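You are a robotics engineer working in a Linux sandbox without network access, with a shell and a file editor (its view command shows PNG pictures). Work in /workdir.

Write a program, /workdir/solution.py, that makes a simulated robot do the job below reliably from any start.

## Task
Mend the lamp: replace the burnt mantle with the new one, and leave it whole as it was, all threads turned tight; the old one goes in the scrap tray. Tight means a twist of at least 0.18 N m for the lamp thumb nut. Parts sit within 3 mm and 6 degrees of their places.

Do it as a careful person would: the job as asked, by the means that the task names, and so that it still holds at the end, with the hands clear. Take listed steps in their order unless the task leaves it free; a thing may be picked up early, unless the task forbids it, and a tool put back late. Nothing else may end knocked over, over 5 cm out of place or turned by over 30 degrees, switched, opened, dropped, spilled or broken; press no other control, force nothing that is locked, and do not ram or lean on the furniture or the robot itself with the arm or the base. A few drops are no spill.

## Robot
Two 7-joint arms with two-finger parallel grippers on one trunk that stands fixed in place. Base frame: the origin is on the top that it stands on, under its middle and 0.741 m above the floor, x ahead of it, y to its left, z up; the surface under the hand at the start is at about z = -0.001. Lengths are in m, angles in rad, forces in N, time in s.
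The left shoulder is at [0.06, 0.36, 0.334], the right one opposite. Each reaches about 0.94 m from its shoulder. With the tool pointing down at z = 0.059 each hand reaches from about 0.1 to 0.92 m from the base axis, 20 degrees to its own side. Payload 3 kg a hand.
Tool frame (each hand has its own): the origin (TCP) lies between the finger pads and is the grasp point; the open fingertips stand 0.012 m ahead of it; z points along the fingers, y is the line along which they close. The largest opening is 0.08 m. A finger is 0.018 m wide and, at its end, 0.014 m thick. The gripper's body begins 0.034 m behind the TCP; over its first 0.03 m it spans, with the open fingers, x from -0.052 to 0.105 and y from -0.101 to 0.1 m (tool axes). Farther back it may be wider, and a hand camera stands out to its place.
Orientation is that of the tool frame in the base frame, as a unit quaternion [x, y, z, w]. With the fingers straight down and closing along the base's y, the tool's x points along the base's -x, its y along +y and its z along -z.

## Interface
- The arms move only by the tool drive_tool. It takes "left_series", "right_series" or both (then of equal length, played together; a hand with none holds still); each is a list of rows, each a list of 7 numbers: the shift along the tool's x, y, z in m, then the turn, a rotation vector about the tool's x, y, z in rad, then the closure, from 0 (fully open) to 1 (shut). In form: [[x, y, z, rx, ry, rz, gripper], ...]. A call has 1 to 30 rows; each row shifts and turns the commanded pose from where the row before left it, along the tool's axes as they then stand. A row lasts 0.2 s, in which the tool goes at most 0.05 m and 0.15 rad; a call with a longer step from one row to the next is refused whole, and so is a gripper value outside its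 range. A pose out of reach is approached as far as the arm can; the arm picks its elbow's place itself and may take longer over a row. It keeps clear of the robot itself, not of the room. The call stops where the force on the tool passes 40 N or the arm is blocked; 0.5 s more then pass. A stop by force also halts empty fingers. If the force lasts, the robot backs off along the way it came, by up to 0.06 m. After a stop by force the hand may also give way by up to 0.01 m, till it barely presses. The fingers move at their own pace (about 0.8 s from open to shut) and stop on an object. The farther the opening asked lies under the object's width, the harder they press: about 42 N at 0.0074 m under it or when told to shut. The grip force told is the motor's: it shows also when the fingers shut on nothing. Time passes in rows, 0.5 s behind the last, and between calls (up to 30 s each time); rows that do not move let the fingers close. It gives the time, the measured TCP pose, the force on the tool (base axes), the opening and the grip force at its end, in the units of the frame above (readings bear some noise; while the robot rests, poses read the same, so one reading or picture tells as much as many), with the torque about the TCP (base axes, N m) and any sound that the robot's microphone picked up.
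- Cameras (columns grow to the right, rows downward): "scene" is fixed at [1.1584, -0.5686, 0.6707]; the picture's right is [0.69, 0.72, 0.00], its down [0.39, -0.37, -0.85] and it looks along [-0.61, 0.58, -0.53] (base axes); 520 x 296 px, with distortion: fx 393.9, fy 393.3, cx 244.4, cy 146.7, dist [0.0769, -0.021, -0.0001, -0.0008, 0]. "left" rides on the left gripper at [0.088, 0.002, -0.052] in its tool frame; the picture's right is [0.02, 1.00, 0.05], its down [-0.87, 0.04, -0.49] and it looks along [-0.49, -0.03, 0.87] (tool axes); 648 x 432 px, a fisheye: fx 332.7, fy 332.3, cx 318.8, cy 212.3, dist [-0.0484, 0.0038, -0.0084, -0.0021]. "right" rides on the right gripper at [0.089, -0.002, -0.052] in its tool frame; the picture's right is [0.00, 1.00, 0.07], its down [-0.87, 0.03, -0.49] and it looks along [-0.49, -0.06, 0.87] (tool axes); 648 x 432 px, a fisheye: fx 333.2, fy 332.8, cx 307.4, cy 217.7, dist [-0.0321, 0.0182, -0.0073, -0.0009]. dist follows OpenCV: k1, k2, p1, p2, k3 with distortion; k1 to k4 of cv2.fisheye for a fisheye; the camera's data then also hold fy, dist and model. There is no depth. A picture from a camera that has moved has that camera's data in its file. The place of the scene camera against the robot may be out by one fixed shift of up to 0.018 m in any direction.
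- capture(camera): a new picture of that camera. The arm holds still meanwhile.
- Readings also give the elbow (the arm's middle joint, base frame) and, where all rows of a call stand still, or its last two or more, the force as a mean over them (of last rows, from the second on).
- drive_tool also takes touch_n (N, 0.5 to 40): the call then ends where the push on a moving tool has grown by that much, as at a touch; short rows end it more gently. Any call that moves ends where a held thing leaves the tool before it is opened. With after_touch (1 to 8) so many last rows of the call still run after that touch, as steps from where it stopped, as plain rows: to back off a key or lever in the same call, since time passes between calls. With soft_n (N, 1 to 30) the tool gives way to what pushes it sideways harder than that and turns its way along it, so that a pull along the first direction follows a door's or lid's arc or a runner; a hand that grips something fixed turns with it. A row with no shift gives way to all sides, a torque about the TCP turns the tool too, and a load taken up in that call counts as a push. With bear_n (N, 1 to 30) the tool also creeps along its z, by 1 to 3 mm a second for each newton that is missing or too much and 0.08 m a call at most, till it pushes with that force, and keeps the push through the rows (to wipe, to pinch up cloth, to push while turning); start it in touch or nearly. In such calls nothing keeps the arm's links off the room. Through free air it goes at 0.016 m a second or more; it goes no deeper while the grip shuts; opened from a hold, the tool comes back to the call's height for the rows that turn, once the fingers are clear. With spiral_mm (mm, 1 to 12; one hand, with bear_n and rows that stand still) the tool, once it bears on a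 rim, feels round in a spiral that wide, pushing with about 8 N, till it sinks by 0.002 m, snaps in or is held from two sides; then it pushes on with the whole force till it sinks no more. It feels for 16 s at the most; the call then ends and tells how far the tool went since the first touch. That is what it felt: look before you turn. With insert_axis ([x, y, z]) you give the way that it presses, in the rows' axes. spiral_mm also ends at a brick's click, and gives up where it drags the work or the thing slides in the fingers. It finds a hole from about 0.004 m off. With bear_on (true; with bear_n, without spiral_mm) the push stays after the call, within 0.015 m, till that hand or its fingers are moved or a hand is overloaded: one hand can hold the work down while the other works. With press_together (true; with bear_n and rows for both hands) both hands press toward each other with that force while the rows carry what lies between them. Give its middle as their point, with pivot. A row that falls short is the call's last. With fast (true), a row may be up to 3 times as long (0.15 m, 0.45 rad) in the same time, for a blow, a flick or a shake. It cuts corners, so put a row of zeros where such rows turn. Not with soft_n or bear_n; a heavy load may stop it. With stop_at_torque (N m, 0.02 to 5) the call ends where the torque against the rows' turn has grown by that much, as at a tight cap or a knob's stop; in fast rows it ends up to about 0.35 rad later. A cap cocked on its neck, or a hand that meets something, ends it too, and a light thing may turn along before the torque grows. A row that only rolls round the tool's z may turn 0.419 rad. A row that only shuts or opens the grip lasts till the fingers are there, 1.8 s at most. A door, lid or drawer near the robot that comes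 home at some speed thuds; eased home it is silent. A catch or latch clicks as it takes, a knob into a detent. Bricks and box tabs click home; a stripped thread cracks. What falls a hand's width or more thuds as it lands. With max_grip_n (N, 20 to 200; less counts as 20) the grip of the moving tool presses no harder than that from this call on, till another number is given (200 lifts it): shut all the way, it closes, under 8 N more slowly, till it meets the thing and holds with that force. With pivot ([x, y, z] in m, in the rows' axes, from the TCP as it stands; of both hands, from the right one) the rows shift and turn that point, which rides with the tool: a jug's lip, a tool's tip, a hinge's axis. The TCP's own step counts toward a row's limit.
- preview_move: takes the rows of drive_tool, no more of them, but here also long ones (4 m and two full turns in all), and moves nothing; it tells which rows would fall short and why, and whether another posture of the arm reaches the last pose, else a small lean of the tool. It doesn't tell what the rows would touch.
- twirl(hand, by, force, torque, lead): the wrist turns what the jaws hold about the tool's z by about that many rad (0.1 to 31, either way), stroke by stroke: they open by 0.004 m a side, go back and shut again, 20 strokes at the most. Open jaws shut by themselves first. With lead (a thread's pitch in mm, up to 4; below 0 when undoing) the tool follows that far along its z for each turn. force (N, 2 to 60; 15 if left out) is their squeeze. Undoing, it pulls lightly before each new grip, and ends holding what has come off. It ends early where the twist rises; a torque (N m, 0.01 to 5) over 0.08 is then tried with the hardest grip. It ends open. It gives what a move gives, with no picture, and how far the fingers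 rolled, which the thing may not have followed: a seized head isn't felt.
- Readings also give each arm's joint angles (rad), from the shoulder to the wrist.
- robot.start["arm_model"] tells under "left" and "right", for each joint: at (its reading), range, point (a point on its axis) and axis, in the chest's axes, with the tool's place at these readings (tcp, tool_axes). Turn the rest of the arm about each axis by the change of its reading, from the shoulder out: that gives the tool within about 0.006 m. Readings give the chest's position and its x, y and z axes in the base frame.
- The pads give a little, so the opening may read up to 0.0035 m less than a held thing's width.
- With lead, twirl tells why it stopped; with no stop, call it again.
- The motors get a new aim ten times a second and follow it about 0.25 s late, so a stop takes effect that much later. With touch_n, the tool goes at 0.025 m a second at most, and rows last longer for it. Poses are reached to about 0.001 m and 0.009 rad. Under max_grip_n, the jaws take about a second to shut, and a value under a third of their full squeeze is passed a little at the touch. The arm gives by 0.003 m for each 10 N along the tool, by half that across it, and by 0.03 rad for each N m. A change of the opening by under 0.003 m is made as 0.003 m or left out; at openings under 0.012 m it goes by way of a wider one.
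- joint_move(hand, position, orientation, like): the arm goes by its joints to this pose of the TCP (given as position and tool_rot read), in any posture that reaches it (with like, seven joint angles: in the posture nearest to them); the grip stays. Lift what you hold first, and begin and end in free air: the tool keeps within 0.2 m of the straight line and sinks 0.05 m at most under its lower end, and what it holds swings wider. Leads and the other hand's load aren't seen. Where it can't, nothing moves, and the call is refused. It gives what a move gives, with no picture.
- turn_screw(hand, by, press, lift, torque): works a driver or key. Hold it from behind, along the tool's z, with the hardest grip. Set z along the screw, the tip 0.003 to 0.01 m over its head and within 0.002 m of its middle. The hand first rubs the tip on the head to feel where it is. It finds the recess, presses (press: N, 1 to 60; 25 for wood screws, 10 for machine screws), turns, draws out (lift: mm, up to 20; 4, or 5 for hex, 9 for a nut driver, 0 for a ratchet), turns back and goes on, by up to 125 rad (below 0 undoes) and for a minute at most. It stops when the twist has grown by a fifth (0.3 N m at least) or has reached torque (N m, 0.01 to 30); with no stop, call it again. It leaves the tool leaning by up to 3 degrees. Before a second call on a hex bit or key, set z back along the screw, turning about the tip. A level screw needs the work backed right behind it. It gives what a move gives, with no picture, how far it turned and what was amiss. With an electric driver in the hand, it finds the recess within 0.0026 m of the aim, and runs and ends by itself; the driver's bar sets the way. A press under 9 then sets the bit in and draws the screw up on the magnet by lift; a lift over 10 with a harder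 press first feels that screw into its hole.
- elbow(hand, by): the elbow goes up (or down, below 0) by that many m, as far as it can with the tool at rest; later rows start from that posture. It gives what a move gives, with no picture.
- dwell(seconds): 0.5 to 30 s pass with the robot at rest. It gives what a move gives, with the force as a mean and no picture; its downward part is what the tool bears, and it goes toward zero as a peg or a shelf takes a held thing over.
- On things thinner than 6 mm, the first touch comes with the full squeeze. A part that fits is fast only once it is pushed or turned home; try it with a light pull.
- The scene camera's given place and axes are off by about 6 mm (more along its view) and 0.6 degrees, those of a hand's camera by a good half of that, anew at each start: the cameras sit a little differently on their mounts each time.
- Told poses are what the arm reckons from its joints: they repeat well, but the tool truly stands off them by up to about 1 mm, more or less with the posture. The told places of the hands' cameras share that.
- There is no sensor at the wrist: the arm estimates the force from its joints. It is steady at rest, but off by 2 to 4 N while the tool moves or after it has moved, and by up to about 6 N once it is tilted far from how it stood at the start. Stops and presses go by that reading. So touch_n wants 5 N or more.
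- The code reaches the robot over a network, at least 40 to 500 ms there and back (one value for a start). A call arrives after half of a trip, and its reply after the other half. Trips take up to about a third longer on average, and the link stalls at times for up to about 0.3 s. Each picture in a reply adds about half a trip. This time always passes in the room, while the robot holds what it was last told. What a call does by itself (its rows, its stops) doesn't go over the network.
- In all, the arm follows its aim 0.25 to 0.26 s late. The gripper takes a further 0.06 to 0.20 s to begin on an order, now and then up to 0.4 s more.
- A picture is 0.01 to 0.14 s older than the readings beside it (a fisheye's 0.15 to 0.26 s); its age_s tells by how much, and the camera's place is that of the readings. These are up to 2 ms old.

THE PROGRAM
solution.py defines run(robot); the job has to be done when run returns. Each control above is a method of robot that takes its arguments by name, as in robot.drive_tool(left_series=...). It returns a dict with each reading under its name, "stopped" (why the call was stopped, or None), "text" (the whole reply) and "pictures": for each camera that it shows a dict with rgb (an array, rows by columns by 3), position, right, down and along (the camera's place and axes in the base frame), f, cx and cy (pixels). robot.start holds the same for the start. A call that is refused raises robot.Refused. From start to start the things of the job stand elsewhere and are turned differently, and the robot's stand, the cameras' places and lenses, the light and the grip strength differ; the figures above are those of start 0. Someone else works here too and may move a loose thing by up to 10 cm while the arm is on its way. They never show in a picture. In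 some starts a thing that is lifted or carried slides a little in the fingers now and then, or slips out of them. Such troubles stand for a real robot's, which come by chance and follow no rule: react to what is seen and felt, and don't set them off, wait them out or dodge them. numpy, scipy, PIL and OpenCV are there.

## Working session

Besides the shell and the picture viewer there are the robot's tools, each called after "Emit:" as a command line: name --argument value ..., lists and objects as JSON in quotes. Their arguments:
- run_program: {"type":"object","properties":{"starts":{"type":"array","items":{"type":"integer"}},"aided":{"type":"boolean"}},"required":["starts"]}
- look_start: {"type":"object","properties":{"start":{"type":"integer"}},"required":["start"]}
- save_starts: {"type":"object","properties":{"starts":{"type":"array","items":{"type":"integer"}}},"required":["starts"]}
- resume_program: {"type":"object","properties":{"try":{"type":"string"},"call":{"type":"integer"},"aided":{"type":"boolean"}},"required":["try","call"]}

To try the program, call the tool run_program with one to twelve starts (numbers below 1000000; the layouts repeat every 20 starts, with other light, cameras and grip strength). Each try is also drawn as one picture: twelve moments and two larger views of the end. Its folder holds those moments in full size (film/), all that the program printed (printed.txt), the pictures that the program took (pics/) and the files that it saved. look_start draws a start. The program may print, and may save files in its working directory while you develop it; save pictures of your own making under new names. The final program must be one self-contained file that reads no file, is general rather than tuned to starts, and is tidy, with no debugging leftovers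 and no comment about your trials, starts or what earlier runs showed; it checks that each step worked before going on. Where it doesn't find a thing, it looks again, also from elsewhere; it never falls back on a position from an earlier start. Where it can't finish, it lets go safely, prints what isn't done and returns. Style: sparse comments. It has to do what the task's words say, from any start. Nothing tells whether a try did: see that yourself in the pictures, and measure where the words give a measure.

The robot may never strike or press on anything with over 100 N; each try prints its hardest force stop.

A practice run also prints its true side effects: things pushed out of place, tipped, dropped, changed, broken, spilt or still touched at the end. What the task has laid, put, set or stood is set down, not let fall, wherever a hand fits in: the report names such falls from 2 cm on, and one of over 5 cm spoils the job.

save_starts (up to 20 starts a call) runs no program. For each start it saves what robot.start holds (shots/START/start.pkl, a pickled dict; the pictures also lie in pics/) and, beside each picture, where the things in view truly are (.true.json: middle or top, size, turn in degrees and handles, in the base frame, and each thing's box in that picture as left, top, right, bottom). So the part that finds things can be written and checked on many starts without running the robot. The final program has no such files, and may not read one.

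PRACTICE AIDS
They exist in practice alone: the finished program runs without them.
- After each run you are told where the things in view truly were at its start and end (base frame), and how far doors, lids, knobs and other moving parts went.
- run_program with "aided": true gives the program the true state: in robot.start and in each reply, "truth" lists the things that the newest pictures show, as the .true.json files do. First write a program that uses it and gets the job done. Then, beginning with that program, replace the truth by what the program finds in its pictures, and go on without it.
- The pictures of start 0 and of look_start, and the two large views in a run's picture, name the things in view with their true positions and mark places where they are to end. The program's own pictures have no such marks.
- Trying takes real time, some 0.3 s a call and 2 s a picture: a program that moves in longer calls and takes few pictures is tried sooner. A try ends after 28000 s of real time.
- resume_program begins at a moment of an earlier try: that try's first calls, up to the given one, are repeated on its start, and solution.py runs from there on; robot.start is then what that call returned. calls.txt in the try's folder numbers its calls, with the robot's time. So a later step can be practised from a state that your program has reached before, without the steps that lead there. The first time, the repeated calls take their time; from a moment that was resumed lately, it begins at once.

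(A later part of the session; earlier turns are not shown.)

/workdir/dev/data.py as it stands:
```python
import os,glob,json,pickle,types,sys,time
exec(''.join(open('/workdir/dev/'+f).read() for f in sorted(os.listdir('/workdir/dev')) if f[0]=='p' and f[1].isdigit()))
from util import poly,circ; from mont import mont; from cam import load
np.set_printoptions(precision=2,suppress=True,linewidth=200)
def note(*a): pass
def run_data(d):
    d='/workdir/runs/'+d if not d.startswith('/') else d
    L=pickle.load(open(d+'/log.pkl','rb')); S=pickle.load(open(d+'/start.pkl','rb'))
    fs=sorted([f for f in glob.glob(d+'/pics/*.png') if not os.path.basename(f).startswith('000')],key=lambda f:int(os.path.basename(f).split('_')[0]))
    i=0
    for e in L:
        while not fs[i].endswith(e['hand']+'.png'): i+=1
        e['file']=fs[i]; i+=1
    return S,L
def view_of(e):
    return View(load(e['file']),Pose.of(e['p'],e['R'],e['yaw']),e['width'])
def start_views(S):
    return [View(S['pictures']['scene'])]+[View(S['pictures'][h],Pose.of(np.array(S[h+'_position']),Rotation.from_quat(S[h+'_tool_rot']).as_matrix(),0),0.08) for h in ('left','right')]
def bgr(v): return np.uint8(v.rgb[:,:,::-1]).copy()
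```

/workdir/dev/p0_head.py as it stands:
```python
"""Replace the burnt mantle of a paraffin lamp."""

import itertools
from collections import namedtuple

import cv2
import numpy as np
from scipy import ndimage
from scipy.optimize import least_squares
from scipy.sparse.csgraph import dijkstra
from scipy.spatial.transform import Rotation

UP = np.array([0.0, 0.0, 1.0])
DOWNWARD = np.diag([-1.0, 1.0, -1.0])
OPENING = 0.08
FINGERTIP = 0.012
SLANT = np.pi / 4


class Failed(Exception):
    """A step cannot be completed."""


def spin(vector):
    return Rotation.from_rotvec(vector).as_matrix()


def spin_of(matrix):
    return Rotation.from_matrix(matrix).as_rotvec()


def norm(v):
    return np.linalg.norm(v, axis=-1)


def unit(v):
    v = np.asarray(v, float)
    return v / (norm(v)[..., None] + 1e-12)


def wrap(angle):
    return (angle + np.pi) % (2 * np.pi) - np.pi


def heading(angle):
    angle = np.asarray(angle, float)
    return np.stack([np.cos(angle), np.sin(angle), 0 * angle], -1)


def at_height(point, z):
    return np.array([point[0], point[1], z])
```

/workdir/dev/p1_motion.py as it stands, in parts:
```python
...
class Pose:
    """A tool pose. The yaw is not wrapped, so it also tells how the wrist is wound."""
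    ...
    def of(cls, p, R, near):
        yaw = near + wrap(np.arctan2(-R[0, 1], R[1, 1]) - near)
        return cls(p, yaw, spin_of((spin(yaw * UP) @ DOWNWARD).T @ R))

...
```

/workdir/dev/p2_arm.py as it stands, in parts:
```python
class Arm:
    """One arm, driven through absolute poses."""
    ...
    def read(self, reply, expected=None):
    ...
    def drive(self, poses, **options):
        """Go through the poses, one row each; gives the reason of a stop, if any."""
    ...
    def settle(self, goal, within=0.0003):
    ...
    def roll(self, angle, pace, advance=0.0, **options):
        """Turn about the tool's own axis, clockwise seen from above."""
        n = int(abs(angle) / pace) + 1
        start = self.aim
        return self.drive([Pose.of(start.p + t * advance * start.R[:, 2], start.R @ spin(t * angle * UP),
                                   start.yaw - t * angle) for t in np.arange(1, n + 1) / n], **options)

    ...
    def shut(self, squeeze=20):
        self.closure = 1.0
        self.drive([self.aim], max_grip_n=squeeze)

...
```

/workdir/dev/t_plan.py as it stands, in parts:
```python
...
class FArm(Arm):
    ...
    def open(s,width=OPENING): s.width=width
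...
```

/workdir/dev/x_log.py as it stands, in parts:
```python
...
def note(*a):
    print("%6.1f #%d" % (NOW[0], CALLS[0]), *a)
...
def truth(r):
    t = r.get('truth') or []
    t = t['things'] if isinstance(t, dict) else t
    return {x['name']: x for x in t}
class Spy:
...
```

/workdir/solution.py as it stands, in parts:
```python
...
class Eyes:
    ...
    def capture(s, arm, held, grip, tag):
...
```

```bash
cd /workdir/runs; for s in 112 113 115 116 117 118 120 127 130; do echo == $s; awk '/nut on rod/{f=1} f' 014_start$s/notes.txt | grep -E "nut gap|tighten [0-9]" | sed -E 's/stopped in row ([0-9]+).*(torque grew|force).*/STOP \1 \2/; s/ +/ /g' | grep -v "nut stroke" | cut -c1-150; done
```

```text
== 112
 432.9 #243 nut on rod nut gap 7.0 slack 9.2 rel yaw 321.0 lamp yaw -138.0 [0.471, -0.047, 0.099]
 514.3 #286 nut nearly down nut gap 0.0 slack 3.2 rel yaw 295.0 lamp yaw -162.0 [0.47, -0.039, 0.099]
 519.3 #289 tighten 0.28 [ 0.4807 -0.0421 0.2082] [-1.7 1.9 2.1] -0.04 [-0.03 -0.01 -0.13] STOP 4 torque grew
 519.3 #290 tighten nut gap 0.0 slack 3.1 rel yaw 291.0 lamp yaw -175.0 [0.475, -0.041, 0.099]
 527.6 #296 tighten 0.20 [ 0.4782 -0.0419 0.2081] [-3.2 -2.1 1.5] -0.1 [ 0.18 -0.01 -0.04] STOP 4 torque grew
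 527.6 #297 tighten nut gap -1.0 slack 3.1 rel yaw 291.0 lamp yaw -178.0 [0.472, -0.041, 0.1]
 531.2 #300 done nut gap 0.0 slack 3.1 rel yaw 291.0 lamp yaw -178.0 [0.472, -0.041, 0.099]
== 113
 451.6 #254 nut on rod nut gap 9.0 slack 9.4 rel yaw 210.0 lamp yaw -22.0 [0.515, 0.008, 0.103]
 524.2 #293 nut nearly down nut gap 2.0 slack 3.4 rel yaw 132.0 lamp yaw -23.0 [0.515, 0.008, 0.103]
 535.1 #297 tighten 3.00 [0.5056 0.0117 0.2147] [-5.1 0. 13.5] 0.02 [ 0.26 0.15 -0.04] None
 535.1 #298 tighten nut gap 0.0 slack 2.9 rel yaw 320.0 lamp yaw -23.0 [0.515, 0.008, 0.103]
 553.0 #305 tighten 3.00 [0.5061 0.0117 0.2138] [-4.2 2.2 10.2] -0.2 [0.09 0.05 0.09] None
 553.0 #306 tighten nut gap 0.0 slack 2.3 rel yaw 147.0 lamp yaw -23.0 [0.515, 0.008, 0.103]
 562.8 #312 tighten 0.22 [0.5058 0.0114 0.2128] [-3.3 -1.6 -1.5] -0.21 [ 0.11 -0.16 -0.03] STOP 3 torque grew
 562.8 #313 tighten nut gap 0.0 slack 2.3 rel yaw 146.0 lamp yaw -23.0 [0.515, 0.008, 0.103]
 572.4 #321 tighten 0.10 [0.5063 0.0123 0.2143] [-2. -1.2 0.1] -0.17 [ 0.25 -0.08 -0.16] STOP 3 torque grew
 572.4 #322 tighten nut gap 0.0 slack 2.3 rel yaw 145.0 lamp yaw -22.0 [0.515, 0.008, 0.103]
 575.5 #325 done nut gap 0.0 slack 2.3 rel yaw 145.0 lamp yaw -22.0 [0.515, 0.008, 0.103]
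== 115
 380.7 #235 nut on rod nut gap 6.0 slack 8.2 rel yaw 313.0 lamp yaw 118.0 [0.599, 0.086, 0.091]
 451.8 #278 nut nearly down nut gap 0.0 slack 2.2 rel yaw 263.0 lamp yaw 79.0 [0.604, 0.087, 0.091]
 455.8 #281 tighten 0.21 [0.6025 0.0795 0.1879] [0.9 2.9 0.7] -0.2 [ 0.02 -0.06 -0.23] STOP 3 torque grew
 455.8 #282 tighten nut gap 0.0 slack 2.2 rel yaw 251.0 lamp yaw 80.0 [0.603, 0.088, 0.091]
 463.9 #289 tighten 0.26 [0.6034 0.0795 0.1889] [1.9 0.8 0.8] -0.02 [-0.18 0.09 -0.17] STOP 4 torque grew
 463.9 #290 tighten nut gap 0.0 slack 2.1 rel yaw 240.0 lamp yaw 77.0 [0.605, 0.089, 0.091]
 466.5 #293 done nut gap 0.0 slack 2.1 rel yaw 240.0 lamp yaw 77.0 [0.605, 0.089, 0.091]
== 116
 371.9 #235 nut on rod nut gap 7.0 slack 9.4 rel yaw 166.0 lamp yaw -24.0 [0.562, -0.139, 0.101]
 436.8 #275 nut nearly down nut gap 0.0 slack 3.4 rel yaw 79.0 lamp yaw -25.0 [0.562, -0.139, 0.101]
 448.9 #279 tighten 3.00 [ 0.5529 -0.1357 0.2128] [-3.4 2.2 13.7] 0.04 [0.12 0.11 0.11] None
 448.9 #280 tighten nut gap 0.0 slack 2.9 rel yaw 267.0 lamp yaw -25.0 [0.562, -0.139, 0.101]
 460.6 #287 tighten 1.45 [ 0.5535 -0.135 0.2121] [ 1. -0.8 1.9] 0.02 [-0.03 0.24 0.06] STOP 16 torque grew
 460.6 #288 tighten nut gap 0.0 slack 2.6 rel yaw 191.0 lamp yaw -24.0 [0.562, -0.139, 0.101]
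 467.6 #294 tighten 0.12 [ 0.5525 -0.1355 0.213 ] [-0.2 -0.8 0. ] 0.05 [0.07 0.11 0.15] STOP 3 torque grew
 467.6 #295 tighten nut gap 0.0 slack 2.6 rel yaw 183.0 lamp yaw -24.0 [0.562, -0.139, 0.101]
 470.0 #298 done nut gap 0.0 slack 2.6 rel yaw 183.0 lamp yaw -24.0 [0.562, -0.139, 0.101]
== 117
 388.3 #257 nut on rod nut gap 7.0 slack 9.2 rel yaw 6.0 lamp yaw 0.0 [0.659, -0.171, 0.098]
 451.6 #297 nut nearly down nut gap 0.0 slack 3.2 rel yaw 278.0 lamp yaw 0.0 [0.659, -0.172, 0.098]
 457.7 #300 tighten 1.17 [ 0.6509 -0.1717 0.2047] [-3.7 -1.5 1.8] 0.34 [ 0.02 -0.18 0.16] STOP 13 torque grew
 457.7 #301 tighten nut gap 0.0 slack 3.0 rel yaw 221.0 lamp yaw -1.0 [0.659, -0.171, 0.098]
 464.0 #307 tighten 0.09 [ 0.651 -0.1704 0.2062] [0.6 0.2 0.4] 0.03 [ 0.17 -0.12 0.06] STOP 3 torque grew
 464.0 #308 tighten nut gap 0.0 slack 3.0 rel yaw 221.0 lamp yaw -2.0 [0.66, -0.171, 0.098]
 466.2 #311 done nut gap 0.0 slack 3.0 rel yaw 221.0 lamp yaw -2.0 [0.66, -0.171, 0.098]
== 118
 476.3 #282 nut on rod nut gap 9.0 slack 9.3 rel yaw 143.0 lamp yaw 45.0 [0.496, -0.071, 0.097]
 546.3 #319 nut nearly down nut gap 2.0 slack 3.3 rel yaw 60.0 lamp yaw 45.0 [0.496, -0.071, 0.097]
 560.3 #323 tighten 3.00 [ 0.489 -0.0775 0.2078] [-4.9 -3.5 12.5] -0.13 [ 0.14 -0.03 -0.08] None
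 560.3 #324 tighten nut gap 1.0 slack 2.8 rel yaw 248.0 lamp yaw 45.0 [0.496, -0.071, 0.097]
 578.6 #332 tighten 3.00 [ 0.489 -0.0778 0.207 ] [-4.9 -3.2 12.9] -0.08 [ 0.17 0.06 -0.09] None
 578.6 #333 tighten nut gap 1.0 slack 2.2 rel yaw 82.0 lamp yaw 45.0 [0.496, -0.071, 0.097]
 595.1 #340 tighten 3.00 [ 0.4892 -0.0773 0.2027] [-3.2 -4.4 11.2] 0.13 [ 0.01 0.06 -0.02] None
 595.1 #341 tighten nut gap 0.0 slack 1.7 rel yaw 265.0 lamp yaw 45.0 [0.496, -0.071, 0.097]
 607.5 #347 tighten 0.98 [ 0.4894 -0.0773 0.207 ] [-0.9 -0.9 0.3] -0.08 [0.08 0.07 0.01] STOP 11 torque grew
 607.5 #348 tighten nut gap 0.0 slack 1.5 rel yaw 243.0 lamp yaw 44.0 [0.496, -0.07, 0.097]
 616.1 #353 tighten 0.58 [ 0.4908 -0.077 0.2065] [-1.4 -0.6 1.1] 0.02 [ 0.27 -0.08 -0.19] STOP 7 torque grew
 616.1 #354 tighten nut gap 0.0 slack 1.4 rel yaw 223.0 lamp yaw 44.0 [0.496, -0.071, 0.097]
 619.1 #357 done nut gap 0.0 slack 1.4 rel yaw 223.0 lamp yaw 44.0 [0.496, -0.071, 0.097]
== 120
 488.9 #350 nut on rod nut gap 8.0 slack 8.2 rel yaw 143.0 lamp yaw 69.0 [0.541, 0.052, 0.09]
 554.0 #389 nut nearly down nut gap 2.0 slack 2.2 rel yaw 59.0 lamp yaw 61.0 [0.542, 0.052, 0.09]
 564.0 #393 tighten 2.99 [0.5379 0.0434 0.1869] [-1.2 -1. 13.2] 0.07 [0.2 0.05 0.05] None
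 564.0 #394 tighten nut gap 1.0 slack 1.7 rel yaw 246.0 lamp yaw 61.0 [0.542, 0.052, 0.09]
 581.0 #401 tighten 3.01 [0.5379 0.0437 0.1863] [-1.6 -2.7 13.9] -0.03 [0.42 0.03 0.06] None
 581.0 #402 tighten nut gap 1.0 slack 1.1 rel yaw 75.0 lamp yaw 61.0 [0.542, 0.052, 0.09]
 595.8 #409 tighten 3.00 [0.538 0.0437 0.1869] [-3.4 0.4 12.5] 0.02 [ 0.06 -0.08 0.04] None
 595.8 #410 tighten nut gap 0.0 slack 0.6 rel yaw 266.0 lamp yaw 61.0 [0.542, 0.052, 0.09]
 610.8 #417 tighten 2.94 [0.5378 0.0438 0.1853] [-2.5 -1.9 0.4] 0.05 [ 0.13 -0.13 0.16] STOP 1 force
 610.8 #418 tighten nut gap 0.0 slack 0.0 rel yaw 102.0 lamp yaw 60.0 [0.542, 0.052, 0.09]
 617.9 #423 tighten 0.12 [0.5392 0.0441 0.1864] [ 0.1 -0.4 2.3] 0.09 [ 0.31 -0.08 0.08] STOP 3 force
 617.9 #424 tighten nut gap 0.0 slack 0.0 rel yaw 106.0 lamp yaw 58.0 [0.543, 0.05, 0.09]
 620.6 #427 done nut gap 0.0 slack 0.0 rel yaw 106.0 lamp yaw 58.0 [0.543, 0.05, 0.09]
== 127
 400.4 #240 nut on rod nut gap 9.0 slack 9.2 rel yaw 52.0 lamp yaw -160.0 [0.499, -0.077, 0.101]
 467.6 #280 nut nearly down nut gap 2.0 slack 3.2 rel yaw 317.0 lamp yaw -160.0 [0.499, -0.077, 0.101]
 479.2 #284 tighten 3.00 [ 0.5076 -0.0733 0.2091] [-4. -2.6 11.7] 0.05 [-0.08 0.2 0.1 ] None
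 479.2 #285 tighten nut gap 1.0 slack 2.7 rel yaw 140.0 lamp yaw -160.0 [0.499, -0.077, 0.101]
 495.3 #292 tighten 3.00 [ 0.5077 -0.0735 0.2098] [-2.6 -2.7 9.8] 0.04 [-0.05 0.26 0.04] None
 495.3 #293 tighten nut gap 0.0 slack 2.1 rel yaw 329.0 lamp yaw -161.0 [0.499, -0.076, 0.101]
 512.1 #300 tighten 3.00 [ 0.5083 -0.0725 0.2077] [-0.8 -1. 11.6] -0.02 [-0.11 0.24 0.31] None
 512.1 #301 tighten nut gap 0.0 slack 1.6 rel yaw 167.0 lamp yaw -161.0 [0.499, -0.076, 0.101]
 521.4 #307 tighten 0.22 [ 0.5071 -0.0713 0.2093] [ 0.4 -2.2 2.1] 0.03 [0.14 0.13 0.1 ] STOP 3 torque grew
 521.4 #308 tighten nut gap 0.0 slack 1.5 rel yaw 154.0 lamp yaw -159.0 [0.497, -0.075, 0.101]
 528.7 #315 tighten 0.09 [ 0.5067 -0.0714 0.2084] [1.6 0.5 1.1] -0.02 [-0.07 0.35 0. ] STOP 3 torque grew
 528.7 #316 tighten nut gap 0.0 slack 1.5 rel yaw 151.0 lamp yaw -157.0 [0.497, -0.076, 0.101]
 531.6 #319 done nut gap 0.0 slack 1.5 rel yaw 151.0 lamp yaw -157.0 [0.497, -0.076, 0.101]
== 130
 354.7 #220 nut on rod nut gap 6.0 slack 8.4 rel yaw 237.0 lamp yaw -126.0 [0.285, 0.253, 0.086]
 416.8 #259 nut nearly down nut gap 0.0 slack 2.4 rel yaw 149.0 lamp yaw -127.0 [0.285, 0.253, 0.086]
 420.6 #262 tighten 0.25 [0.2903 0.2612 0.1843] [ 0.5 -1.1 -0.1] -0.06 [0.01 0.21 0.03] STOP 3 torque grew
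 420.6 #263 tighten nut gap 0.0 slack 2.3 rel yaw 148.0 lamp yaw -126.0 [0.284, 0.253, 0.086]
 427.3 #269 tighten 0.25 [0.2908 0.2605 0.1843] [-0.1 -2.7 0. ] -0.11 [-0.06 -0.12 0.03] STOP 4 torque grew
 427.3 #270 tighten nut gap 0.0 slack 2.3 rel yaw 148.0 lamp yaw -125.0 [0.285, 0.252, 0.086]
 429.6 #273 done nut gap 0.0 slack 2.3 rel yaw 148.0 lamp yaw -125.0 [0.285, 0.252, 0.086]
```

```bash
cd /workdir/runs; for s in 111 112 113 115 116 117 118 120 127 130 139; do echo == $s; grep -E "MOVED|DROPPED|ASTRAY| ! " 014_start$s/notes.txt | grep -v -E "torque grew|touch" | sed -E 's/ +/ /g' | cut -c1-200 | head -14; done
```

```text
== 111
== 112
 399.1 #219 ! drive_tool stopped in row 4 (right hand): the held thing left the tool; the commanded pose is now the measured one
 408.0 #226 DROPPED {'name': 'lamp thumb nut', 'centre': [0.348, 0.15, 0.004], 'size': [0.029, 0.029, 0.016], 'yaw': 120.0, 'tilt': 0, 'foot_top_z': [-0.003, 0.012]}
 508.3 #282 MOVED paraffin lamp [0.471, -0.048, 0.099] [0.47, -0.039, 0.099] -145.0 -162.0 0
 508.3 #282 MOVED lamp globe [0.479, -0.043, 0.123] [0.479, -0.036, 0.123] 141.0 125.0 0
 508.3 #282 MOVED lamp hood [0.479, -0.043, 0.173] [0.479, -0.036, 0.173] 168.0 151.0 0
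 519.3 #290 MOVED paraffin lamp [0.47, -0.039, 0.099] [0.475, -0.041, 0.099] -162.0 -175.0 0
 519.3 #290 MOVED lamp globe [0.479, -0.036, 0.123] [0.485, -0.04, 0.123] 125.0 111.0 0
 519.3 #290 MOVED lamp hood [0.479, -0.036, 0.173] [0.485, -0.04, 0.173] 151.0 138.0 0
== 113
 346.1 #185 ! drive_tool stopped in row 4 (left hand): the held thing left the tool; the commanded pose is now the measured one
 353.7 #192 DROPPED {'name': 'lamp globe', 'centre': [0.457, -0.162, 0.038], 'size': [0.064, 0.064, 0.079], 'yaw': 180.0, 'tilt': 0, 'foot_top_z': [-0.002, 0.077]}
== 115
 85.9 #41 MOVED paraffin lamp [0.608, 0.087, 0.091] [0.606, 0.091, 0.091] 53.0 63.0 1
 135.8 #69 MOVED paraffin lamp [0.6, 0.092, 0.091] [0.599, 0.088, 0.092] 107.0 118.0 1
== 116
== 117
 72.7 #35 MOVED paraffin lamp [0.659, -0.111, 0.098] [0.659, -0.171, 0.098] -2.0 0.0 0
 72.7 #35 MOVED lamp globe [0.65, -0.111, 0.121] [0.65, -0.171, 0.121] -2.0 0.0 0
 72.7 #35 MOVED lamp hood [0.65, -0.111, 0.171] [0.65, -0.171, 0.171] -2.0 0.0 0
 72.7 #35 MOVED lamp thumb nut [0.65, -0.111, 0.197] [0.65, -0.171, 0.197] 80.0 82.0 0
 72.7 #35 MOVED burnt mantle [0.65, -0.111, 0.122] [0.65, -0.171, 0.122] -2.0 0.0 0
 247.6 #155 ASTRAY [ 0.6586 -0.1573 0.2776] [ 0.044 0.592 0.466 1.384 -0.405 1.62 0.34 ] [ 0.4121 1.2908 0.1693 0.8883 0.5825 0.3183 -3.2382] None
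 486.4 #327 MOVED paraffin lamp [0.66, -0.171, 0.098] [0.66, -0.11, 0.098] -2.0 -1.0 0
 486.4 #327 MOVED new mantle [0.651, -0.17, 0.122] [0.651, -0.11, 0.122] -64.0 -63.0 0
 486.4 #327 MOVED lamp globe [0.651, -0.17, 0.121] [0.651, -0.109, 0.121] 169.0 170.0 0
 486.4 #327 MOVED lamp hood [0.651, -0.17, 0.171] [0.651, -0.11, 0.171] -5.0 -4.0 0
 486.4 #327 MOVED lamp thumb nut [0.651, -0.17, 0.197] [0.651, -0.11, 0.197] -141.0 -140.0 0
== 118
 584.7 #336 ! drive_tool stops so far: 1, the hardest at 40 N | stopped in row 1 (right hand): the force on the tool passed its limit at 40 N (the readings are from after the stop); the commanded pose
 585.9 #337 ! drive_tool stops so far: 1, the hardest at 40 N
 587.2 #338 ! drive_tool stops so far: 1, the hardest at 40 N
 594.0 #339 ! drive_tool stops so far: 1, the hardest at 40 N
 595.1 #340 ! drive_tool stops so far: 1, the hardest at 40 N
 597.1 #342 ! drive_tool stops so far: 1, the hardest at 40 N
 600.0 #343 ! drive_tool stops so far: 1, the hardest at 40 N
 601.0 #344 ! drive_tool stops so far: 1, the hardest at 40 N | stopped in row 1 (right hand): the held thing left the tool; the commanded pose is now the measured one
 602.2 #345 ! drive_tool stops so far: 1, the hardest at 40 N
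 603.6 #346 ! drive_tool stops so far: 1, the hardest at 40 N
 609.1 #349 ! drive_tool stops so far: 1, the hardest at 40 N
 610.5 #350 ! drive_tool stops so far: 1, the hardest at 40 N
 611.7 #351 ! drive_tool stops so far: 1, the hardest at 40 N
 613.0 #352 ! drive_tool stops so far: 1, the hardest at 40 N
== 120
 610.8 #417 ! drive_tool stops so far: 1, the hardest at 66 N | stopped in row 1 (left hand): the force on the tool passed its limit at 66 N (the readings are from after the stop); the commanded pose 
 612.0 #419 ! drive_tool stops so far: 1, the hardest at 66 N
 614.3 #420 ! drive_tool stops so far: 1, the hardest at 66 N
 615.5 #421 ! drive_tool stops so far: 1, the hardest at 66 N
 616.8 #422 ! drive_tool stops so far: 1, the hardest at 66 N
 617.9 #423 ! drive_tool stops so far: 2, the hardest at 66 N | stopped in row 3 (left hand): the force on the tool passed its limit at 64 N (the readings are from after the stop); the commanded pose 
 619.3 #425 ! drive_tool stops so far: 2, the hardest at 66 N
 620.6 #426 ! drive_tool stops so far: 2, the hardest at 66 N
 622.3 #428 ! drive_tool stops so far: 2, the hardest at 66 N
== 127
 311.2 #179 MOVED lamp globe [0.688, -0.08, 0.036] [0.697, 0.011, 0.036] 3.0 4.0 0
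== 130
 142.9 #73 MOVED lamp globe [0.291, 0.263, 0.108] [0.29, 0.259, 0.108] -127.0 -126.0 0
== 139
 86.5 #39 MOVED paraffin lamp [0.188, 0.129, 0.085] [0.283, 0.075, 0.085] -62.0 -63.0 0
 86.5 #39 MOVED lamp globe [0.184, 0.137, 0.106] [0.28, 0.082, 0.106] -62.0 -63.0 0
 86.5 #39 MOVED lamp hood [0.184, 0.137, 0.151] [0.28, 0.082, 0.151] -62.0 -63.0 0
 86.5 #39 MOVED lamp thumb nut [0.184, 0.137, 0.175] [0.28, 0.082, 0.175] -73.0 -73.0 0
 159.9 #85 ! drive_tool heard: thud | stopped in row 4 (right hand): the held thing left the tool; the commanded pose is now the measured one
 169.2 #92 DROPPED {'name': 'lamp thumb nut', 'centre': [0.354, 0.102, 0.0], 'size': [0.026, 0.026, 0.014], 'yaw': 81.0, 'tilt': 180, 'foot_top_z': [-0.007, 0.007]}
```

```bash
cd /workdir/runs; awk '/#32[0-9] /{f=1} f' 014_start118/notes.txt | sed -E 's/ +/ /g' | cut -c1-260 | head -30; sed -n '330,350p' 014_start118/calls.txt | cut -c1-300
```

```text
 548.0 #320 take thumb nut 0.0291 [ 0.2 -1.5 0.8]
 560.3 #323 tighten 3.00 [ 0.489 -0.0775 0.2078] [-4.9 -3.5 12.5] -0.13 [ 0.14 -0.03 -0.08] None
 560.3 #324 tighten nut gap 1.0 slack 2.8 rel yaw 248.0 lamp yaw 45.0 [0.496, -0.071, 0.097]
 567.9 #329 take thumb nut 0.0286 [-0.2 0.3 0.4]
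 578.6 #332 tighten 3.00 [ 0.489 -0.0778 0.207 ] [-4.9 -3.2 12.9] -0.08 [ 0.17 0.06 -0.09] None
 578.6 #333 tighten nut gap 1.0 slack 2.2 rel yaw 82.0 lamp yaw 45.0 [0.496, -0.071, 0.097]
 584.7 #336 ! drive_tool stops so far: 1, the hardest at 40 N | stopped in row 1 (right hand): the force on the tool passed its limit at 40 N (the readings are from after the stop); the commanded pose is now the measured one
 585.9 #337 ! drive_tool stops so far: 1, the hardest at 40 N
 585.9 #337 take thumb nut 0.0289 [-0.4 -1.3 0.9]
 587.2 #338 ! drive_tool stops so far: 1, the hardest at 40 N
 594.0 #339 ! drive_tool stops so far: 1, the hardest at 40 N
 595.1 #340 ! drive_tool stops so far: 1, the hardest at 40 N
 595.1 #340 tighten 3.00 [ 0.4892 -0.0773 0.2027] [-3.2 -4.4 11.2] 0.13 [ 0.01 0.06 -0.02] None
 595.1 #341 tighten nut gap 0.0 slack 1.7 rel yaw 265.0 lamp yaw 45.0 [0.496, -0.071, 0.097]
 597.1 #342 ! drive_tool stops so far: 1, the hardest at 40 N
 600.0 #343 ! drive_tool stops so far: 1, the hardest at 40 N
 601.0 #344 ! drive_tool stops so far: 1, the hardest at 40 N | stopped in row 1 (right hand): the held thing left the tool; the commanded pose is now the measured one
 602.2 #345 ! drive_tool stops so far: 1, the hardest at 40 N
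 602.2 #345 take thumb nut 0.0289 [-0.6 -1.4 0.8]
 603.6 #346 ! drive_tool stops so far: 1, the hardest at 40 N
 607.5 #347 ! drive_tool stops so far: 1, the hardest at 40 N | stopped in row 11 (right hand): the torque grew by the amount asked; the commanded pose is now the measured one
 607.5 #347 tighten 0.98 [ 0.4894 -0.0773 0.207 ] [-0.9 -0.9 0.3] -0.08 [0.08 0.07 0.01] stopped in row 11 (right hand): the torque grew by the amount asked; the commanded pose is now the measured one
 607.5 #348 tighten nut gap 0.0 slack 1.5 rel yaw 243.0 lamp yaw 44.0 [0.496, -0.07, 0.097]
 609.1 #349 ! drive_tool stops so far: 1, the hardest at 40 N
 610.5 #350 ! drive_tool stops so far: 1, the hardest at 40 N
 611.7 #351 ! drive_tool stops so far: 1, the hardest at 40 N
 611.7 #351 take thumb nut 0.0291 [-0.7 0.9 0. ]
 613.0 #352 ! drive_tool stops so far: 1, the hardest at 40 N
 616.1 #353 ! drive_tool stops so far: 1, the hardest at 40 N | stopped in row 7 (right hand): the torque grew by the amount asked; the commanded pose is now the measured one
 616.1 #353 tighten 0.58 [ 0.4908 -0.077 0.2065] [-1.4 -0.6 1.1] 0.02 [ 0.27 -0.08 -0.19] stopped in row 7 (right hand): the torque grew by the amount asked; the commanded pose is now the measured one
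330 569.3 s drive_tool
331 577.7 s drive_tool
332 578.6 s drive_tool
333 578.9 s capture
334 580.8 s drive_tool
335 583.6 s drive_tool
336 584.7 s drive_tool
337 585.9 s drive_tool
338 587.2 s drive_tool
339 594.0 s drive_tool
340 595.1 s drive_tool
341 595.4 s capture
342 597.1 s drive_tool
343 600.0 s drive_tool
344 601.0 s drive_tool
345 602.2 s drive_tool
346 603.6 s drive_tool
347 607.5 s drive_tool
348 607.9 s capture
349 609.1 s drive_tool
350 610.5 s drive_tool
```

```bash
cd /workdir/runs; sed -n '413,425p' 014_start120/calls.txt | cut -c1-400; grep -B12 -A3 DROPPED 014_start139/notes.txt | sed -E 's/ +/ /g' | cut -c1-200;  grep -B6 -A1 DROPPED 014_start11[23]/notes.txt | sed -E 's/ +/ /g' | cut -c24-200; sed -n '82,86p' 014_start139/calls.txt | cut -c1-400
```

```text
413 600.6 s drive_tool
414 601.9 s drive_tool
415 603.1 s drive_tool
416 609.8 s drive_tool
417 610.8 s drive_tool
418 610.9 s capture
419 612.0 s drive_tool
420 614.3 s drive_tool
421 615.5 s drive_tool
422 616.8 s drive_tool
423 617.9 s drive_tool
424 618.1 s capture
425 619.3 s drive_tool
 146.0 #76 stroke 5.10 [0.2782 0.0819 0.1873] [-2.5 -1.4 3.1] [-0.08 0.06 -0.23] [ 0.648 0.07 0.461 2.41 -0.045 0.67 -3.327] None
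 146.0 #77 nut stroke nut gap 6.0 slack 5.6 rel yaw 33.0 lamp yaw -45.0 [0.284, 0.076, 0.086]
 153.1 #80 take thumb nut 0.0257 [-2.2 -0.1 1. ]
 156.3 #81 stroke 5.10 [0.2788 0.0824 0.1882] [-1.5 -1.6 0.5] [-0.01 0.04 0.02] [ 0.55 0.073 0.559 2.405 -0.065 0.677 -3.304] None
 156.3 #82 nut stroke nut gap 7.0 slack 6.6 rel yaw 325.0 lamp yaw -44.0 [0.285, 0.076, 0.085]
 157.4 #83 pull 4.3 0.5 [0.3 0.9 0. ]
 158.2 #84 pull 6.4 0.5 [ 0.4 1.6 -0.1]
 159.9 #85 ! drive_tool heard: thud | stopped in row 4 (right hand): the held thing left the tool; the commanded pose is now the measured one
 159.9 #86 held thumb nut off mm [ 32.4575 81.0673 217.2179] tilt 156 lean -0.00158500812698943
 159.9 #86 spot globe [(1.9, 0.9), (1.5, 0.2), (1.6, 0.2), (1.7, 0.2), (1.8, 0.3), (1.7, 0.2)]
 159.9 #86 spot thumb nut [(0.9, 0.2), (1.0, 0.2), (1.3, 0.2), (1.3, 0.2), (1.4, 0.2), (1.5, 0.1)]
 159.9 #86 travel [0.4233 0.257 0.275 ] yaw 1.61 gap 0.003 2
 169.2 #92 DROPPED {'name': 'lamp thumb nut', 'centre': [0.354, 0.102, 0.0], 'size': [0.026, 0.026, 0.014], 'yaw': 81.0, 'tilt': 180, 'foot_top_z': [-0.007, 0.007]}
 169.2 #92 end, cpu 32
 380.0 #205 touch 0.4 mm [0.0088 0.2782] [-1.3 0.6 2.7] 0.0401
 384.5 #209 travel [0.348 0.149 0.0628] yaw 1.40 gap 0.021 2
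 397.6 #218 take thumb nut 0.0286 [-0.5 0.4 -1. ]
 399.1 #219 ! drive_tool stopped in row 4 (right hand): the held thing left the tool; the commanded pose is now the measured one
 399.1 #220 held thumb nut off mm [-1.1715 0.3914 46.2776] tilt 0 lean -0.0015248138243777912
 399.1 #220 travel [ 0.4785 -0.0397 0.2841] yaw 4.00 gap 0.000 2
 408.0 #226 DROPPED {'name': 'lamp thumb nut', 'centre': [0.348, 0.15, 0.004], 'size': [0.029, 0.029, 0.016], 'yaw': 120.0, 'tilt': 0, 'foot_top_z': [-0.003, 0.012]}
 412.1 #227 travel [0.348 0.15 0.0628] yaw 2.90 gap 0.037 1

 328.8 #172 touch -0.1 mm [0.1667 0.0596] [-1.1 2. 0.7] 0.026
 334.1 #176 travel [ 0.4568 -0.1638 0.1188] yaw -2.17 gap 0.020 2
 344.4 #184 take globe 0.0629 [-0.9 2.4 1.9]
 346.1 #185 ! drive_tool stopped in row 4 (left hand): the held thing left the tool; the commanded pose is now the measured one
 346.1 #186 held globe off mm [-34.9769 -0.4669 35.0483] tilt 0 lean 0.7848392975739278
 346.1 #186 travel [0.507 0.0098 0.3491] yaw -1.46 gap 0.000 2
 353.7 #192 DROPPED {'name': 'lamp globe', 'centre': [0.457, -0.162, 0.038], 'size': [0.064, 0.064, 0.079], 'yaw': 180.0, 'tilt': 0, 'foot_top_z': [-0.002, 0.077]}
 353.7 #192 travel [ 0.4558 -0.1638 0.1188] yaw -2.17 gap 0.025 1
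82 156.4 s capture
83 157.4 s drive_tool
84 158.2 s drive_tool
85 159.9 s drive_tool
86 160.1 s capture
```

```bash
cd /workdir/dev; cat e1.py e2.py util.py cam.py mont.py; ls ../runs; python3 - <<'E'
exec(open('data.py').read())
S,L=run_data('014_start120')
for e in L[-8:]: print(e['n'],e['tag'],e['file'],e['p'],e['width'])
print(S.keys())
E
```

```text
def run(robot):
    robot=Spy(robot)
    a=Arm(robot,'right'); a.closure=1.0
    for i in range(14):
        st=a.move(a.aim.raised(-0.0015))
        note(a.pose.p,a.force,a.torque,a.width,st)
        if a.force[2]>24: break
    r=robot.capture(camera='right'); print(truth(r)['new mantle'],truth(r)['paraffin lamp'])
    a.move(Pose(at_height(a.aim.p,0.3),a.aim.yaw,a.aim.lean),step=0.01)
    a.move(Pose(at_height(a.aim.p,0.4),a.aim.yaw,a.aim.lean))
    note(a.pose.p,a.joints)
    a.call('elbow',by=0.3); note('elbow',a.pose.p,a.joints)
    for g in (Pose([0.5,-0.2,0.4],0,0),Pose([0.5,-0.2,0.4],3.2,SLANT),Pose([0.5,-0.2,0.35],3.2,SLANT),Pose([0.7,-0.3,0.35],3.2,SLANT),Pose([0.4,-0.3,0.2],-1.4,SLANT)):
        q,m=a.kin.follow(a.joints,a.aim,[g],steps=60)
        try: a.call('joint_move',position=g.p.tolist(),orientation=Rotation.from_matrix(g.R).as_quat().tolist(),like=q[0].tolist())
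        except robot.Refused as e: print('refused',e)
        note('jm',1e3*(a.pose.p-g.p),a.pose.lean-g.lean,q[0],a.joints-q[0],a.force)

def only(self):
    self.survey(); self.plan(); self.study_lamp()
Job.run=only
import json,pickle,numpy as np,cv2
from mont import mont
def start(s):
    T={}
    for c in ['scene','left','right']:
        for t in json.load(open(f'/workdir/shots/{s}/pics/000_{c}.true.json'))['things']: T[t['name']]=t
    return pickle.load(open(f'/workdir/shots/{s}/start.pkl','rb')),T
def poly(im,cam,P,col=(0,255,255),closed=True,k=1):
    P=np.array(P,float); n=len(P)
    for i in range(n if closed else n-1):
        uv=(cam.project(np.linspace(P[i],P[(i+1)%n],12))+.5)*k-.5
        cv2.polylines(im,[np.round(np.clip(uv,-5000,5000)*16).astype(np.int32)],False,col,1,cv2.LINE_AA,4)
def circ(c,r,n=24):
    a=np.linspace(0,2*np.pi,n,endpoint=False); return np.array(c)+r*np.c_[np.cos(a),np.sin(a),0*a]
import numpy as np, cv2, json
class Cam:
    def __init__(s, pic):
        s.rgb = pic['rgb']; s.p = np.array(pic['position'], float)
        s.R = np.array([pic['right'], pic['down'], pic['along']], float).T
        s.f = np.array([pic['f'], pic.get('fy', pic['f'])]); s.c = np.array([pic['cx'], pic['cy']])
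        s.k = np.array(pic['dist'], float); s.fish = pic['model'] == 'fisheye'
    def project(s, P):
        q = (np.asarray(P, float) - s.p) @ s.R
        if s.fish:
            r = np.hypot(q[..., 0], q[..., 1]) + 1e-12
            t = np.arctan2(r, q[..., 2]); t2 = t * t; k = s.k
            d = t * (1 + t2 * (k[0] + t2 * (k[1] + t2 * (k[2] + t2 * k[3]))))
            return q[..., :2] * (d / r)[..., None] * s.f + s.c
        xy = q[..., :2] / q[..., 2:]; r2 = (xy ** 2).sum(-1, keepdims=True)
        return xy * (1 + s.k[0] * r2 + s.k[1] * r2 * r2) * s.f + s.c
def load(f):
    d=json.load(open(f.replace('.png','.json'))); d['rgb']=cv2.imread(f)[:,:,::-1].copy(); return d
def side(cam,c,w,z0,z1,res):
    d=np.array(c[:2])-cam.p[:2]; d/=np.linalg.norm(d); u=np.array([d[1],-d[0],0])
    a,z=np.meshgrid(np.arange(-w,w,res),np.arange(z1,z0,-res))
    P=np.array([c[0],c[1],0])+a[...,None]*u+z[...,None]*np.array([0,0,1.])
    uv=cam.project(P).astype(np.float32)
    im=cv2.remap(cam.rgb,uv[...,0],uv[...,1],cv2.INTER_CUBIC)[:,:,::-1].copy()
    im=(255*(im/255.)**0.7).astype(np.uint8)
    for zz in np.arange(np.ceil(z0*100)/100,z1,0.01):
        y=int(round((z1-zz)/res)); cv2.line(im,(0,y),(15,y),(0,255,255)); cv2.putText(im,'%d'%round(zz*1000),(17,y+4),0,0.4,(0,255,255))
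        for aa in np.arange(-0.05,0.051,0.01): cv2.circle(im,(int(round((aa+w)/res)),y),1,(0,255,255),-1)
    return im
import sys,cv2,numpy as np
def mont(ims,out,cols=3,scale=1.0,labels=None):
    ims=[cv2.resize(i,None,fx=scale,fy=scale,interpolation=cv2.INTER_CUBIC if scale>1 else cv2.INTER_AREA) for i in ims]
    h=max(i.shape[0] for i in ims);w=max(i.shape[1] for i in ims)
    rows=(len(ims)+cols-1)//cols
    M=np.zeros((rows*h,cols*w,3),np.uint8)
    for k,i in enumerate(ims):
        r,c=divmod(k,cols);M[r*h:r*h+i.shape[0],c*w:c*w+i.shape[1]]=i
        if labels: cv2.putText(M,str(labels[k]),(c*w+3,r*h+14),0,0.45,(0,255,255),1)
    cv2.imwrite(out,M)
if __name__=='__main__':
    out,cols,scale,flip=sys.argv[1],int(sys.argv[2]),float(sys.argv[3]),int(sys.argv[4])
    ims=[cv2.imread(f) for f in sys.argv[5:]]
    if flip: ims=[i[::-1,::-1] for i in ims]
    mont(ims,out,cols,scale,[f.split('/')[-1] for f in sys.argv[5:]])
002_start0
003_start0
005_start0
006_start0
007_start0
008_start0
009_start0
010_start0
011_start1
011_start17
011_start19
012_start17
013_start100
013_start101
013_start102
013_start103
013_start104
013_start105
013_start106
013_start107
013_start108
013_start109
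013_start110
013_start119
014_start111
014_start112
014_start113
014_start114
014_start115
014_start116
014_start117
014_start118
014_start120
014_start127
014_start130
014_start139
386 nut stroke /workdir/runs/014_start120/pics/428_left.png [0.54 0.04 0.19] 0.0251
389 nut nearly down /workdir/runs/014_start120/pics/431_left.png [0.54 0.04 0.19] 0.038
394 tighten /workdir/runs/014_start120/pics/436_left.png [0.54 0.04 0.19] 0.0251
402 tighten /workdir/runs/014_start120/pics/445_left.png [0.54 0.04 0.19] 0.0255
410 tighten /workdir/runs/014_start120/pics/453_left.png [0.54 0.04 0.19] 0.0247
418 tighten /workdir/runs/014_start120/pics/462_left.png [0.54 0.04 0.19] 0.0251
424 tighten /workdir/runs/014_start120/pics/468_left.png [0.54 0.04 0.19] 0.0247
427 done /workdir/runs/014_start120/pics/471_left.png [0.54 0.04 0.24] 0.0388
dict_keys(['stopped', 'text', 't', 'left_position', 'left_tool_rot', 'left_wrist_force', 'left_wrist_torque', 'left_width', 'left_gripper_force', 'left_joint angles', 'left_elbow', 'right_position', 'right_tool_rot', 'right_wrist_force', 'right_wrist_torque', 'right_width', 'right_gripper_force', 'right_joint angles', 'right_elbow', 'chest position', 'chest axes', 'truth', 'pictures', 'arm_model'])
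```

```bash
cd /workdir/dev; cat > e1.py <<'E'

def run(robot):
    robot=Spy(robot)
    a=Arm(robot,'left'); a.closure=1.0
    def tr(tag,st=None):
        T=truth(robot.capture(camera='left')); N,L=T['lamp thumb nut'],T['paraffin lamp']
        note(tag,'yaw %.1f'%np.degrees(a.pose.yaw),1e3*a.pose.p,a.force,a.torque,'rel',(N['yaw']-L['yaw'])%360,'lamp',L['yaw'],N['centre'],st and st[:70])
    tr('start')
    a.open(0.038); tr('open')
    y=a.pose.yaw+3
    a.roll(-3,0.41); tr('back')
    g=Pose([0.538,0.0437,0.1895],y); a.settle(g); tr('settled')
    a.shut(200); tr('shut')
    a.drive([a.aim]*3,bear_n=12); tr('bear')
    st=a.roll(2.4,0.3,bear_n=12,stop_at_torque=0.3); tr('roll',st)
    for i in range(16):
        s=a.aim; g=Pose.of(s.p,s.R@spin(0.07*UP),s.yaw-0.07)
        st=a.drive([g,g,g],bear_n=12); tr('step',st)
    a.open(0.038); tr('open')
E
cat p0_head.py p1_motion.py p2_arm.py p3_bench.py p4_view.py p5_job.py x_log.py e1.py > ../solution.py
```

```text
(no output)
```

Emit:
resume_program --try "014_start120" --call 409 --aided true

```text
start 120: the program ran to its end; ended at 634 s after 49 calls; force stops 0; side effects: the hand isn't clear of pl nut; picture: runs/015_start120/film.png
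truly, at the start (base frame, m): paraffin lamp middle [0.543, 0.052, 0.09], turned 66.0 degrees; new mantle middle [0.633, -0.098, 0.019], turned -12.0 degrees; lamp globe middle [0.54, 0.044, 0.111], turned 66.0 degrees; lamp hood middle [0.54, 0.044, 0.156], turned 66.0 degrees; lamp thumb nut middle [0.54, 0.044, 0.179], turned 66.0 degrees; burnt mantle middle [0.54, 0.044, 0.112], turned 66.0 degrees; scrap top [0.836, 0.051, 0.002], turned -8.0 degrees; leaflet middle [0.518, 0.32, 0.141], turned 0.0 degrees
truly, at the end (base frame, m): paraffin lamp middle [0.542, 0.052, 0.09], turned 62.0 degrees; lamp globe middle [0.538, 0.044, 0.111], turned -28.0 degrees; lamp hood middle [0.538, 0.044, 0.156], turned -118.0 degrees; lamp thumb nut middle [0.538, 0.044, 0.179], turned 141.0 degrees; burnt mantle middle [0.845, 0.058, 0.023], turned -71.0 degrees; scrap top [0.836, 0.051, 0.002], turned -8.0 degrees; leaflet middle [0.518, 0.32, 0.141], turned 0.0 degrees; scrap tray middle [0.836, 0.051, 0.012], turned -8.0 degrees
rel 266.0 lamp 61.0 [0.538, 0.044, 0.179] None
 605.7 #13 bear yaw 67.3 [537.7  42.7 189.1] [-4.   1.5 11.5] [ 0.06 -0.11  0.16] rel 265.0 lamp 61.0 [0.538, 0.044, 0.179] None
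 608.3 #15 roll yaw -70.4 [537.8  44.1 188.4] [-3.7  2.3 12.1] [ 0.27 -0.27  0.  ] rel 126.0 lamp 61.0 [0.538, 0.044, 0.179] None
 609.8 #17 step yaw -74.2 [537.8  44.1 188.4] [-2.3  3.5 11.2] [0.03 0.01 0.13] rel 122.0 lamp 61.0 [0.538, 0.044, 0.179] None
 611.3 #19 step yaw -78.1 [537.9  44.  188.3] [-5.  2. 14.] [ 0.27 -0.15  0.1 ] rel 118.0 lamp 61.0 [0.538, 0.044, 0.179] None
 612.8 #21 step yaw -82.3 [538.   44.  188.2] [-3.5  2.  11.1] [ 0.29 -0.08  0.08] rel 114.0 lamp 61.0 [0.538, 0.044, 0.179] None
 614.2 #23 step yaw -86.1 [538.   44.  188.2] [-1.9  1.4 12.4] [0.31 0.02 0.09] rel 110.0 lamp 61.0 [0.538, 0.044, 0.179] None
 615.7 #25 step yaw -90.0 [538.   44.  188.2] [-1.9  2.3 12.8] [0.22 0.09 0.12] rel 106.0 lamp 61.0 [0.538, 0.044, 0.179] None
 617.2 #27 step yaw -94.3 [538.1  44.  188. ] [-3.1  3.3 10.2] [ 0.04 -0.14  0.17] rel 102.0 lamp 61.0 [0.538, 0.044, 0.179] None
 618.6 #29 step yaw -98.1 [538.1  43.9 188. ] [-3.   3.2 12.9] [ 0.16 -0.05  0.19] rel 98.0 lamp 61.0 [0.538, 0.044, 0.179] None
 620.1 #31 step yaw -102.2 [538.   43.4 187.6] [-1.4  3.  10.4] [0.04 0.11 0.13] rel 88.0 lamp 62.0 [0.538, 0.044, 0.179] None
 621.6 #33 step yaw -105.9 [538.   43.4 187.2] [-2.9  1.3 12.3] [ 0.05 -0.16  0.22] rel 87.0 lamp 62.0 [0.538, 0.044, 0.179] None
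 623.0 #35 step yaw -110.0 [538.1  43.4 187. ] [-1.2  2.1 11.4] [-0.07 -0.16  0.35] rel 85.0 lamp 62.0 [0.538, 0.044, 0.179] None
 624.5 #37 step yaw -114.0 [538.1  43.4 186.9] [-3.4 -0.8 10.9] [ 0.25 -0.3   0.41] rel 82.0 lamp 62.0 [0.538, 0.044, 0.179] None
 626.0 #39 step yaw -118.2 [538.1  43.4 186.5] [-2.8 -1.5 13.3] [ 0.39 -0.04  0.39] rel 80.0 lamp 62.0 [0.538, 0.044, 0.179] None
 627.5 #41 step yaw -121.8 [537.9  43.1 186.3] [-2.   0.4 11.6] [ 0.08 -0.23  0.44] rel 80.0 lamp 62.0 [0.538, 0.044, 0.179] None
 629.0 #43 step yaw -126.1 [537.7  42.8 186.4] [-1.7 -0.3 10.9] [ 0.11 -0.17  0.37] rel 80.0 lamp 62.0 [0.538, 0.044, 0.179] None
 630.4 #45 step yaw -130.2 [537.5  42.6 186.4] [-4.3 -1.3 12.3] [ 0.13 -0.11  0.37] rel 80.0 lamp 62.0 [0.538, 0.044, 0.179] None
 632.0 #47 step yaw -134.2 [537.8  43.  186.4] [-2.1 -1.7 11. ] [ 0.26 -0.1   0.25] rel 79.0 lamp 62.0 [0.538, 0.044, 0.179] None
 634.0 #49 open yaw -134.4 [537.7  43.1 186.3] [-0.7 -2.1 -0.9] [ 0.26 -0.08  0.11] rel 79.0 lamp 62.0 [0.538, 0.044, 0.179] None
```

```bash
cd /workdir/runs; for s in 111 112 113 114 115 116 117 118 120 127 130; do echo == $s; python3 - $s <<'E'
import sys,re
out='';on=False
for l in open(f'014_start{sys.argv[1]}/notes.txt'):
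    w=l.split()
    if 'take new mantle' in l: on=True
    if not on: continue
    if w[2]=='take': out+='\n '+w[3]+':'
    if w[2]=='touch': out+=' %s'%w[3]
    if w[2]=='nudge': out+='(%s)'%l.split('[')[1].strip(' ]\n').split()[-1]
    if 'nut on rod' in l: break
print(out[1:])
E
done
```

```text
== 111
 new: 0.4
 globe: 75.9(2.) -0.0
 hood: 5.7(7.3) 5.5(8.3) 5.8(8.6) 5.6(5.9) 5.2(6.5) 5.4(8.9) 6.6(2.9) 4.7(7.) 4.8(8.3) 4.5(7.2) 4.5(7.7) 4.4(6.7) 4.4(9.4) 7.5(2.) 4.5(7.9) 4.4(8.8) 4.5(4.4) 4.3(6.6) 4.4(4.5) 4.2(7.3) 4.2(6.6) 4.1(6.) 4.2(5.2) 3.8(6.4) 3.8(5.9) 4.0(6.1) 3.7(6.3) 3.8(8.3) 3.7(9.4) 3.6(7.5) 3.9(8.8) 3.4(9.9) 3.4(9.5) 3.5(7.9) 3.4(9.2) 3.6(8.8) 3.5(9.6) 3.2(8.8) 3.3(6.5) 4.6(5.5) 3.3(9.8) 3.4(8.) 3.6(6.4) 3.6(5.8) 3.7(7.5) 3.7(5.2) 3.5(4.9) 3.5(6.8) 3.3(5.6) 3.1(9.) 3.3(6.7) 3.2(8.8) 3.1(9.6) 3.4(8.5) 4.0(6.5) 3.4(9.6) 3.7(10.5) 7.4(8.7) 7.4(9.4) 7.3(7.7)
== 112
 new: 28.8(2.) 1.0
 globe: -0.3
 hood: 0.4
 thumb:
 thumb: -1.6
== 113
 new: -0.1
 globe:
 globe: -0.7
 hood: 0.1
 thumb: -1.0
== 114
 new: 92.3(0.1) 56.7(7.2) 56.8(5.) 56.2(5.1) 56.7(5.8) 56.7(6.7) 56.3(7.5) 56.7(6.4) 56.9(4.8) 55.5(0.4) 46.2(7.3) 0.5
 globe: -0.2
 hood: 13.0(1.2) -0.4
 thumb: -0.5
== 115
 new: 0.1
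 globe: 94.4(-0.1) -0.1
 hood: 0.3
 thumb: -1.1
== 116
 new: 51.6(6.) -0.0
 globe: 0.5
 hood: -0.1
 thumb: -1.8
== 117
 new: 5.4(-0.9) 0.1
 globe: 0.7
 hood: -0.1
 thumb: -2.4
== 118
 new: 90.9(4.2) 51.5(11.1) 51.8(11.5) 51.8(10.8) 51.6(11.1) 51.6(10.4) 0.1
 globe: -0.1
 hood: 0.3
 thumb: 0.0
== 120
 new: 88.4(6.5) 89.1(3.9) 88.7(-0.5) 54.0(6.8) 54.2(7.9) 54.0(7.1) 54.1(8.6) 54.2(5.4) 54.2(7.2) 54.3(6.7) 54.1(4.4) 54.1(5.9) 54.1(6.3) 53.8(4.7) 53.7(3.1) 4.4(2.8) 6.4(1.1) -0.8
 globe: -0.8
 hood: 12.7(2.) 4.1(5.6) 3.8(8.2) 0.6
 thumb: -0.5
== 127
 new: -0.3
 globe: -0.4
 hood: -0.1
 thumb: -0.2
== 130
 new: -0.8
 globe: -0.0
 hood: -0.6
 thumb: -1.7
```

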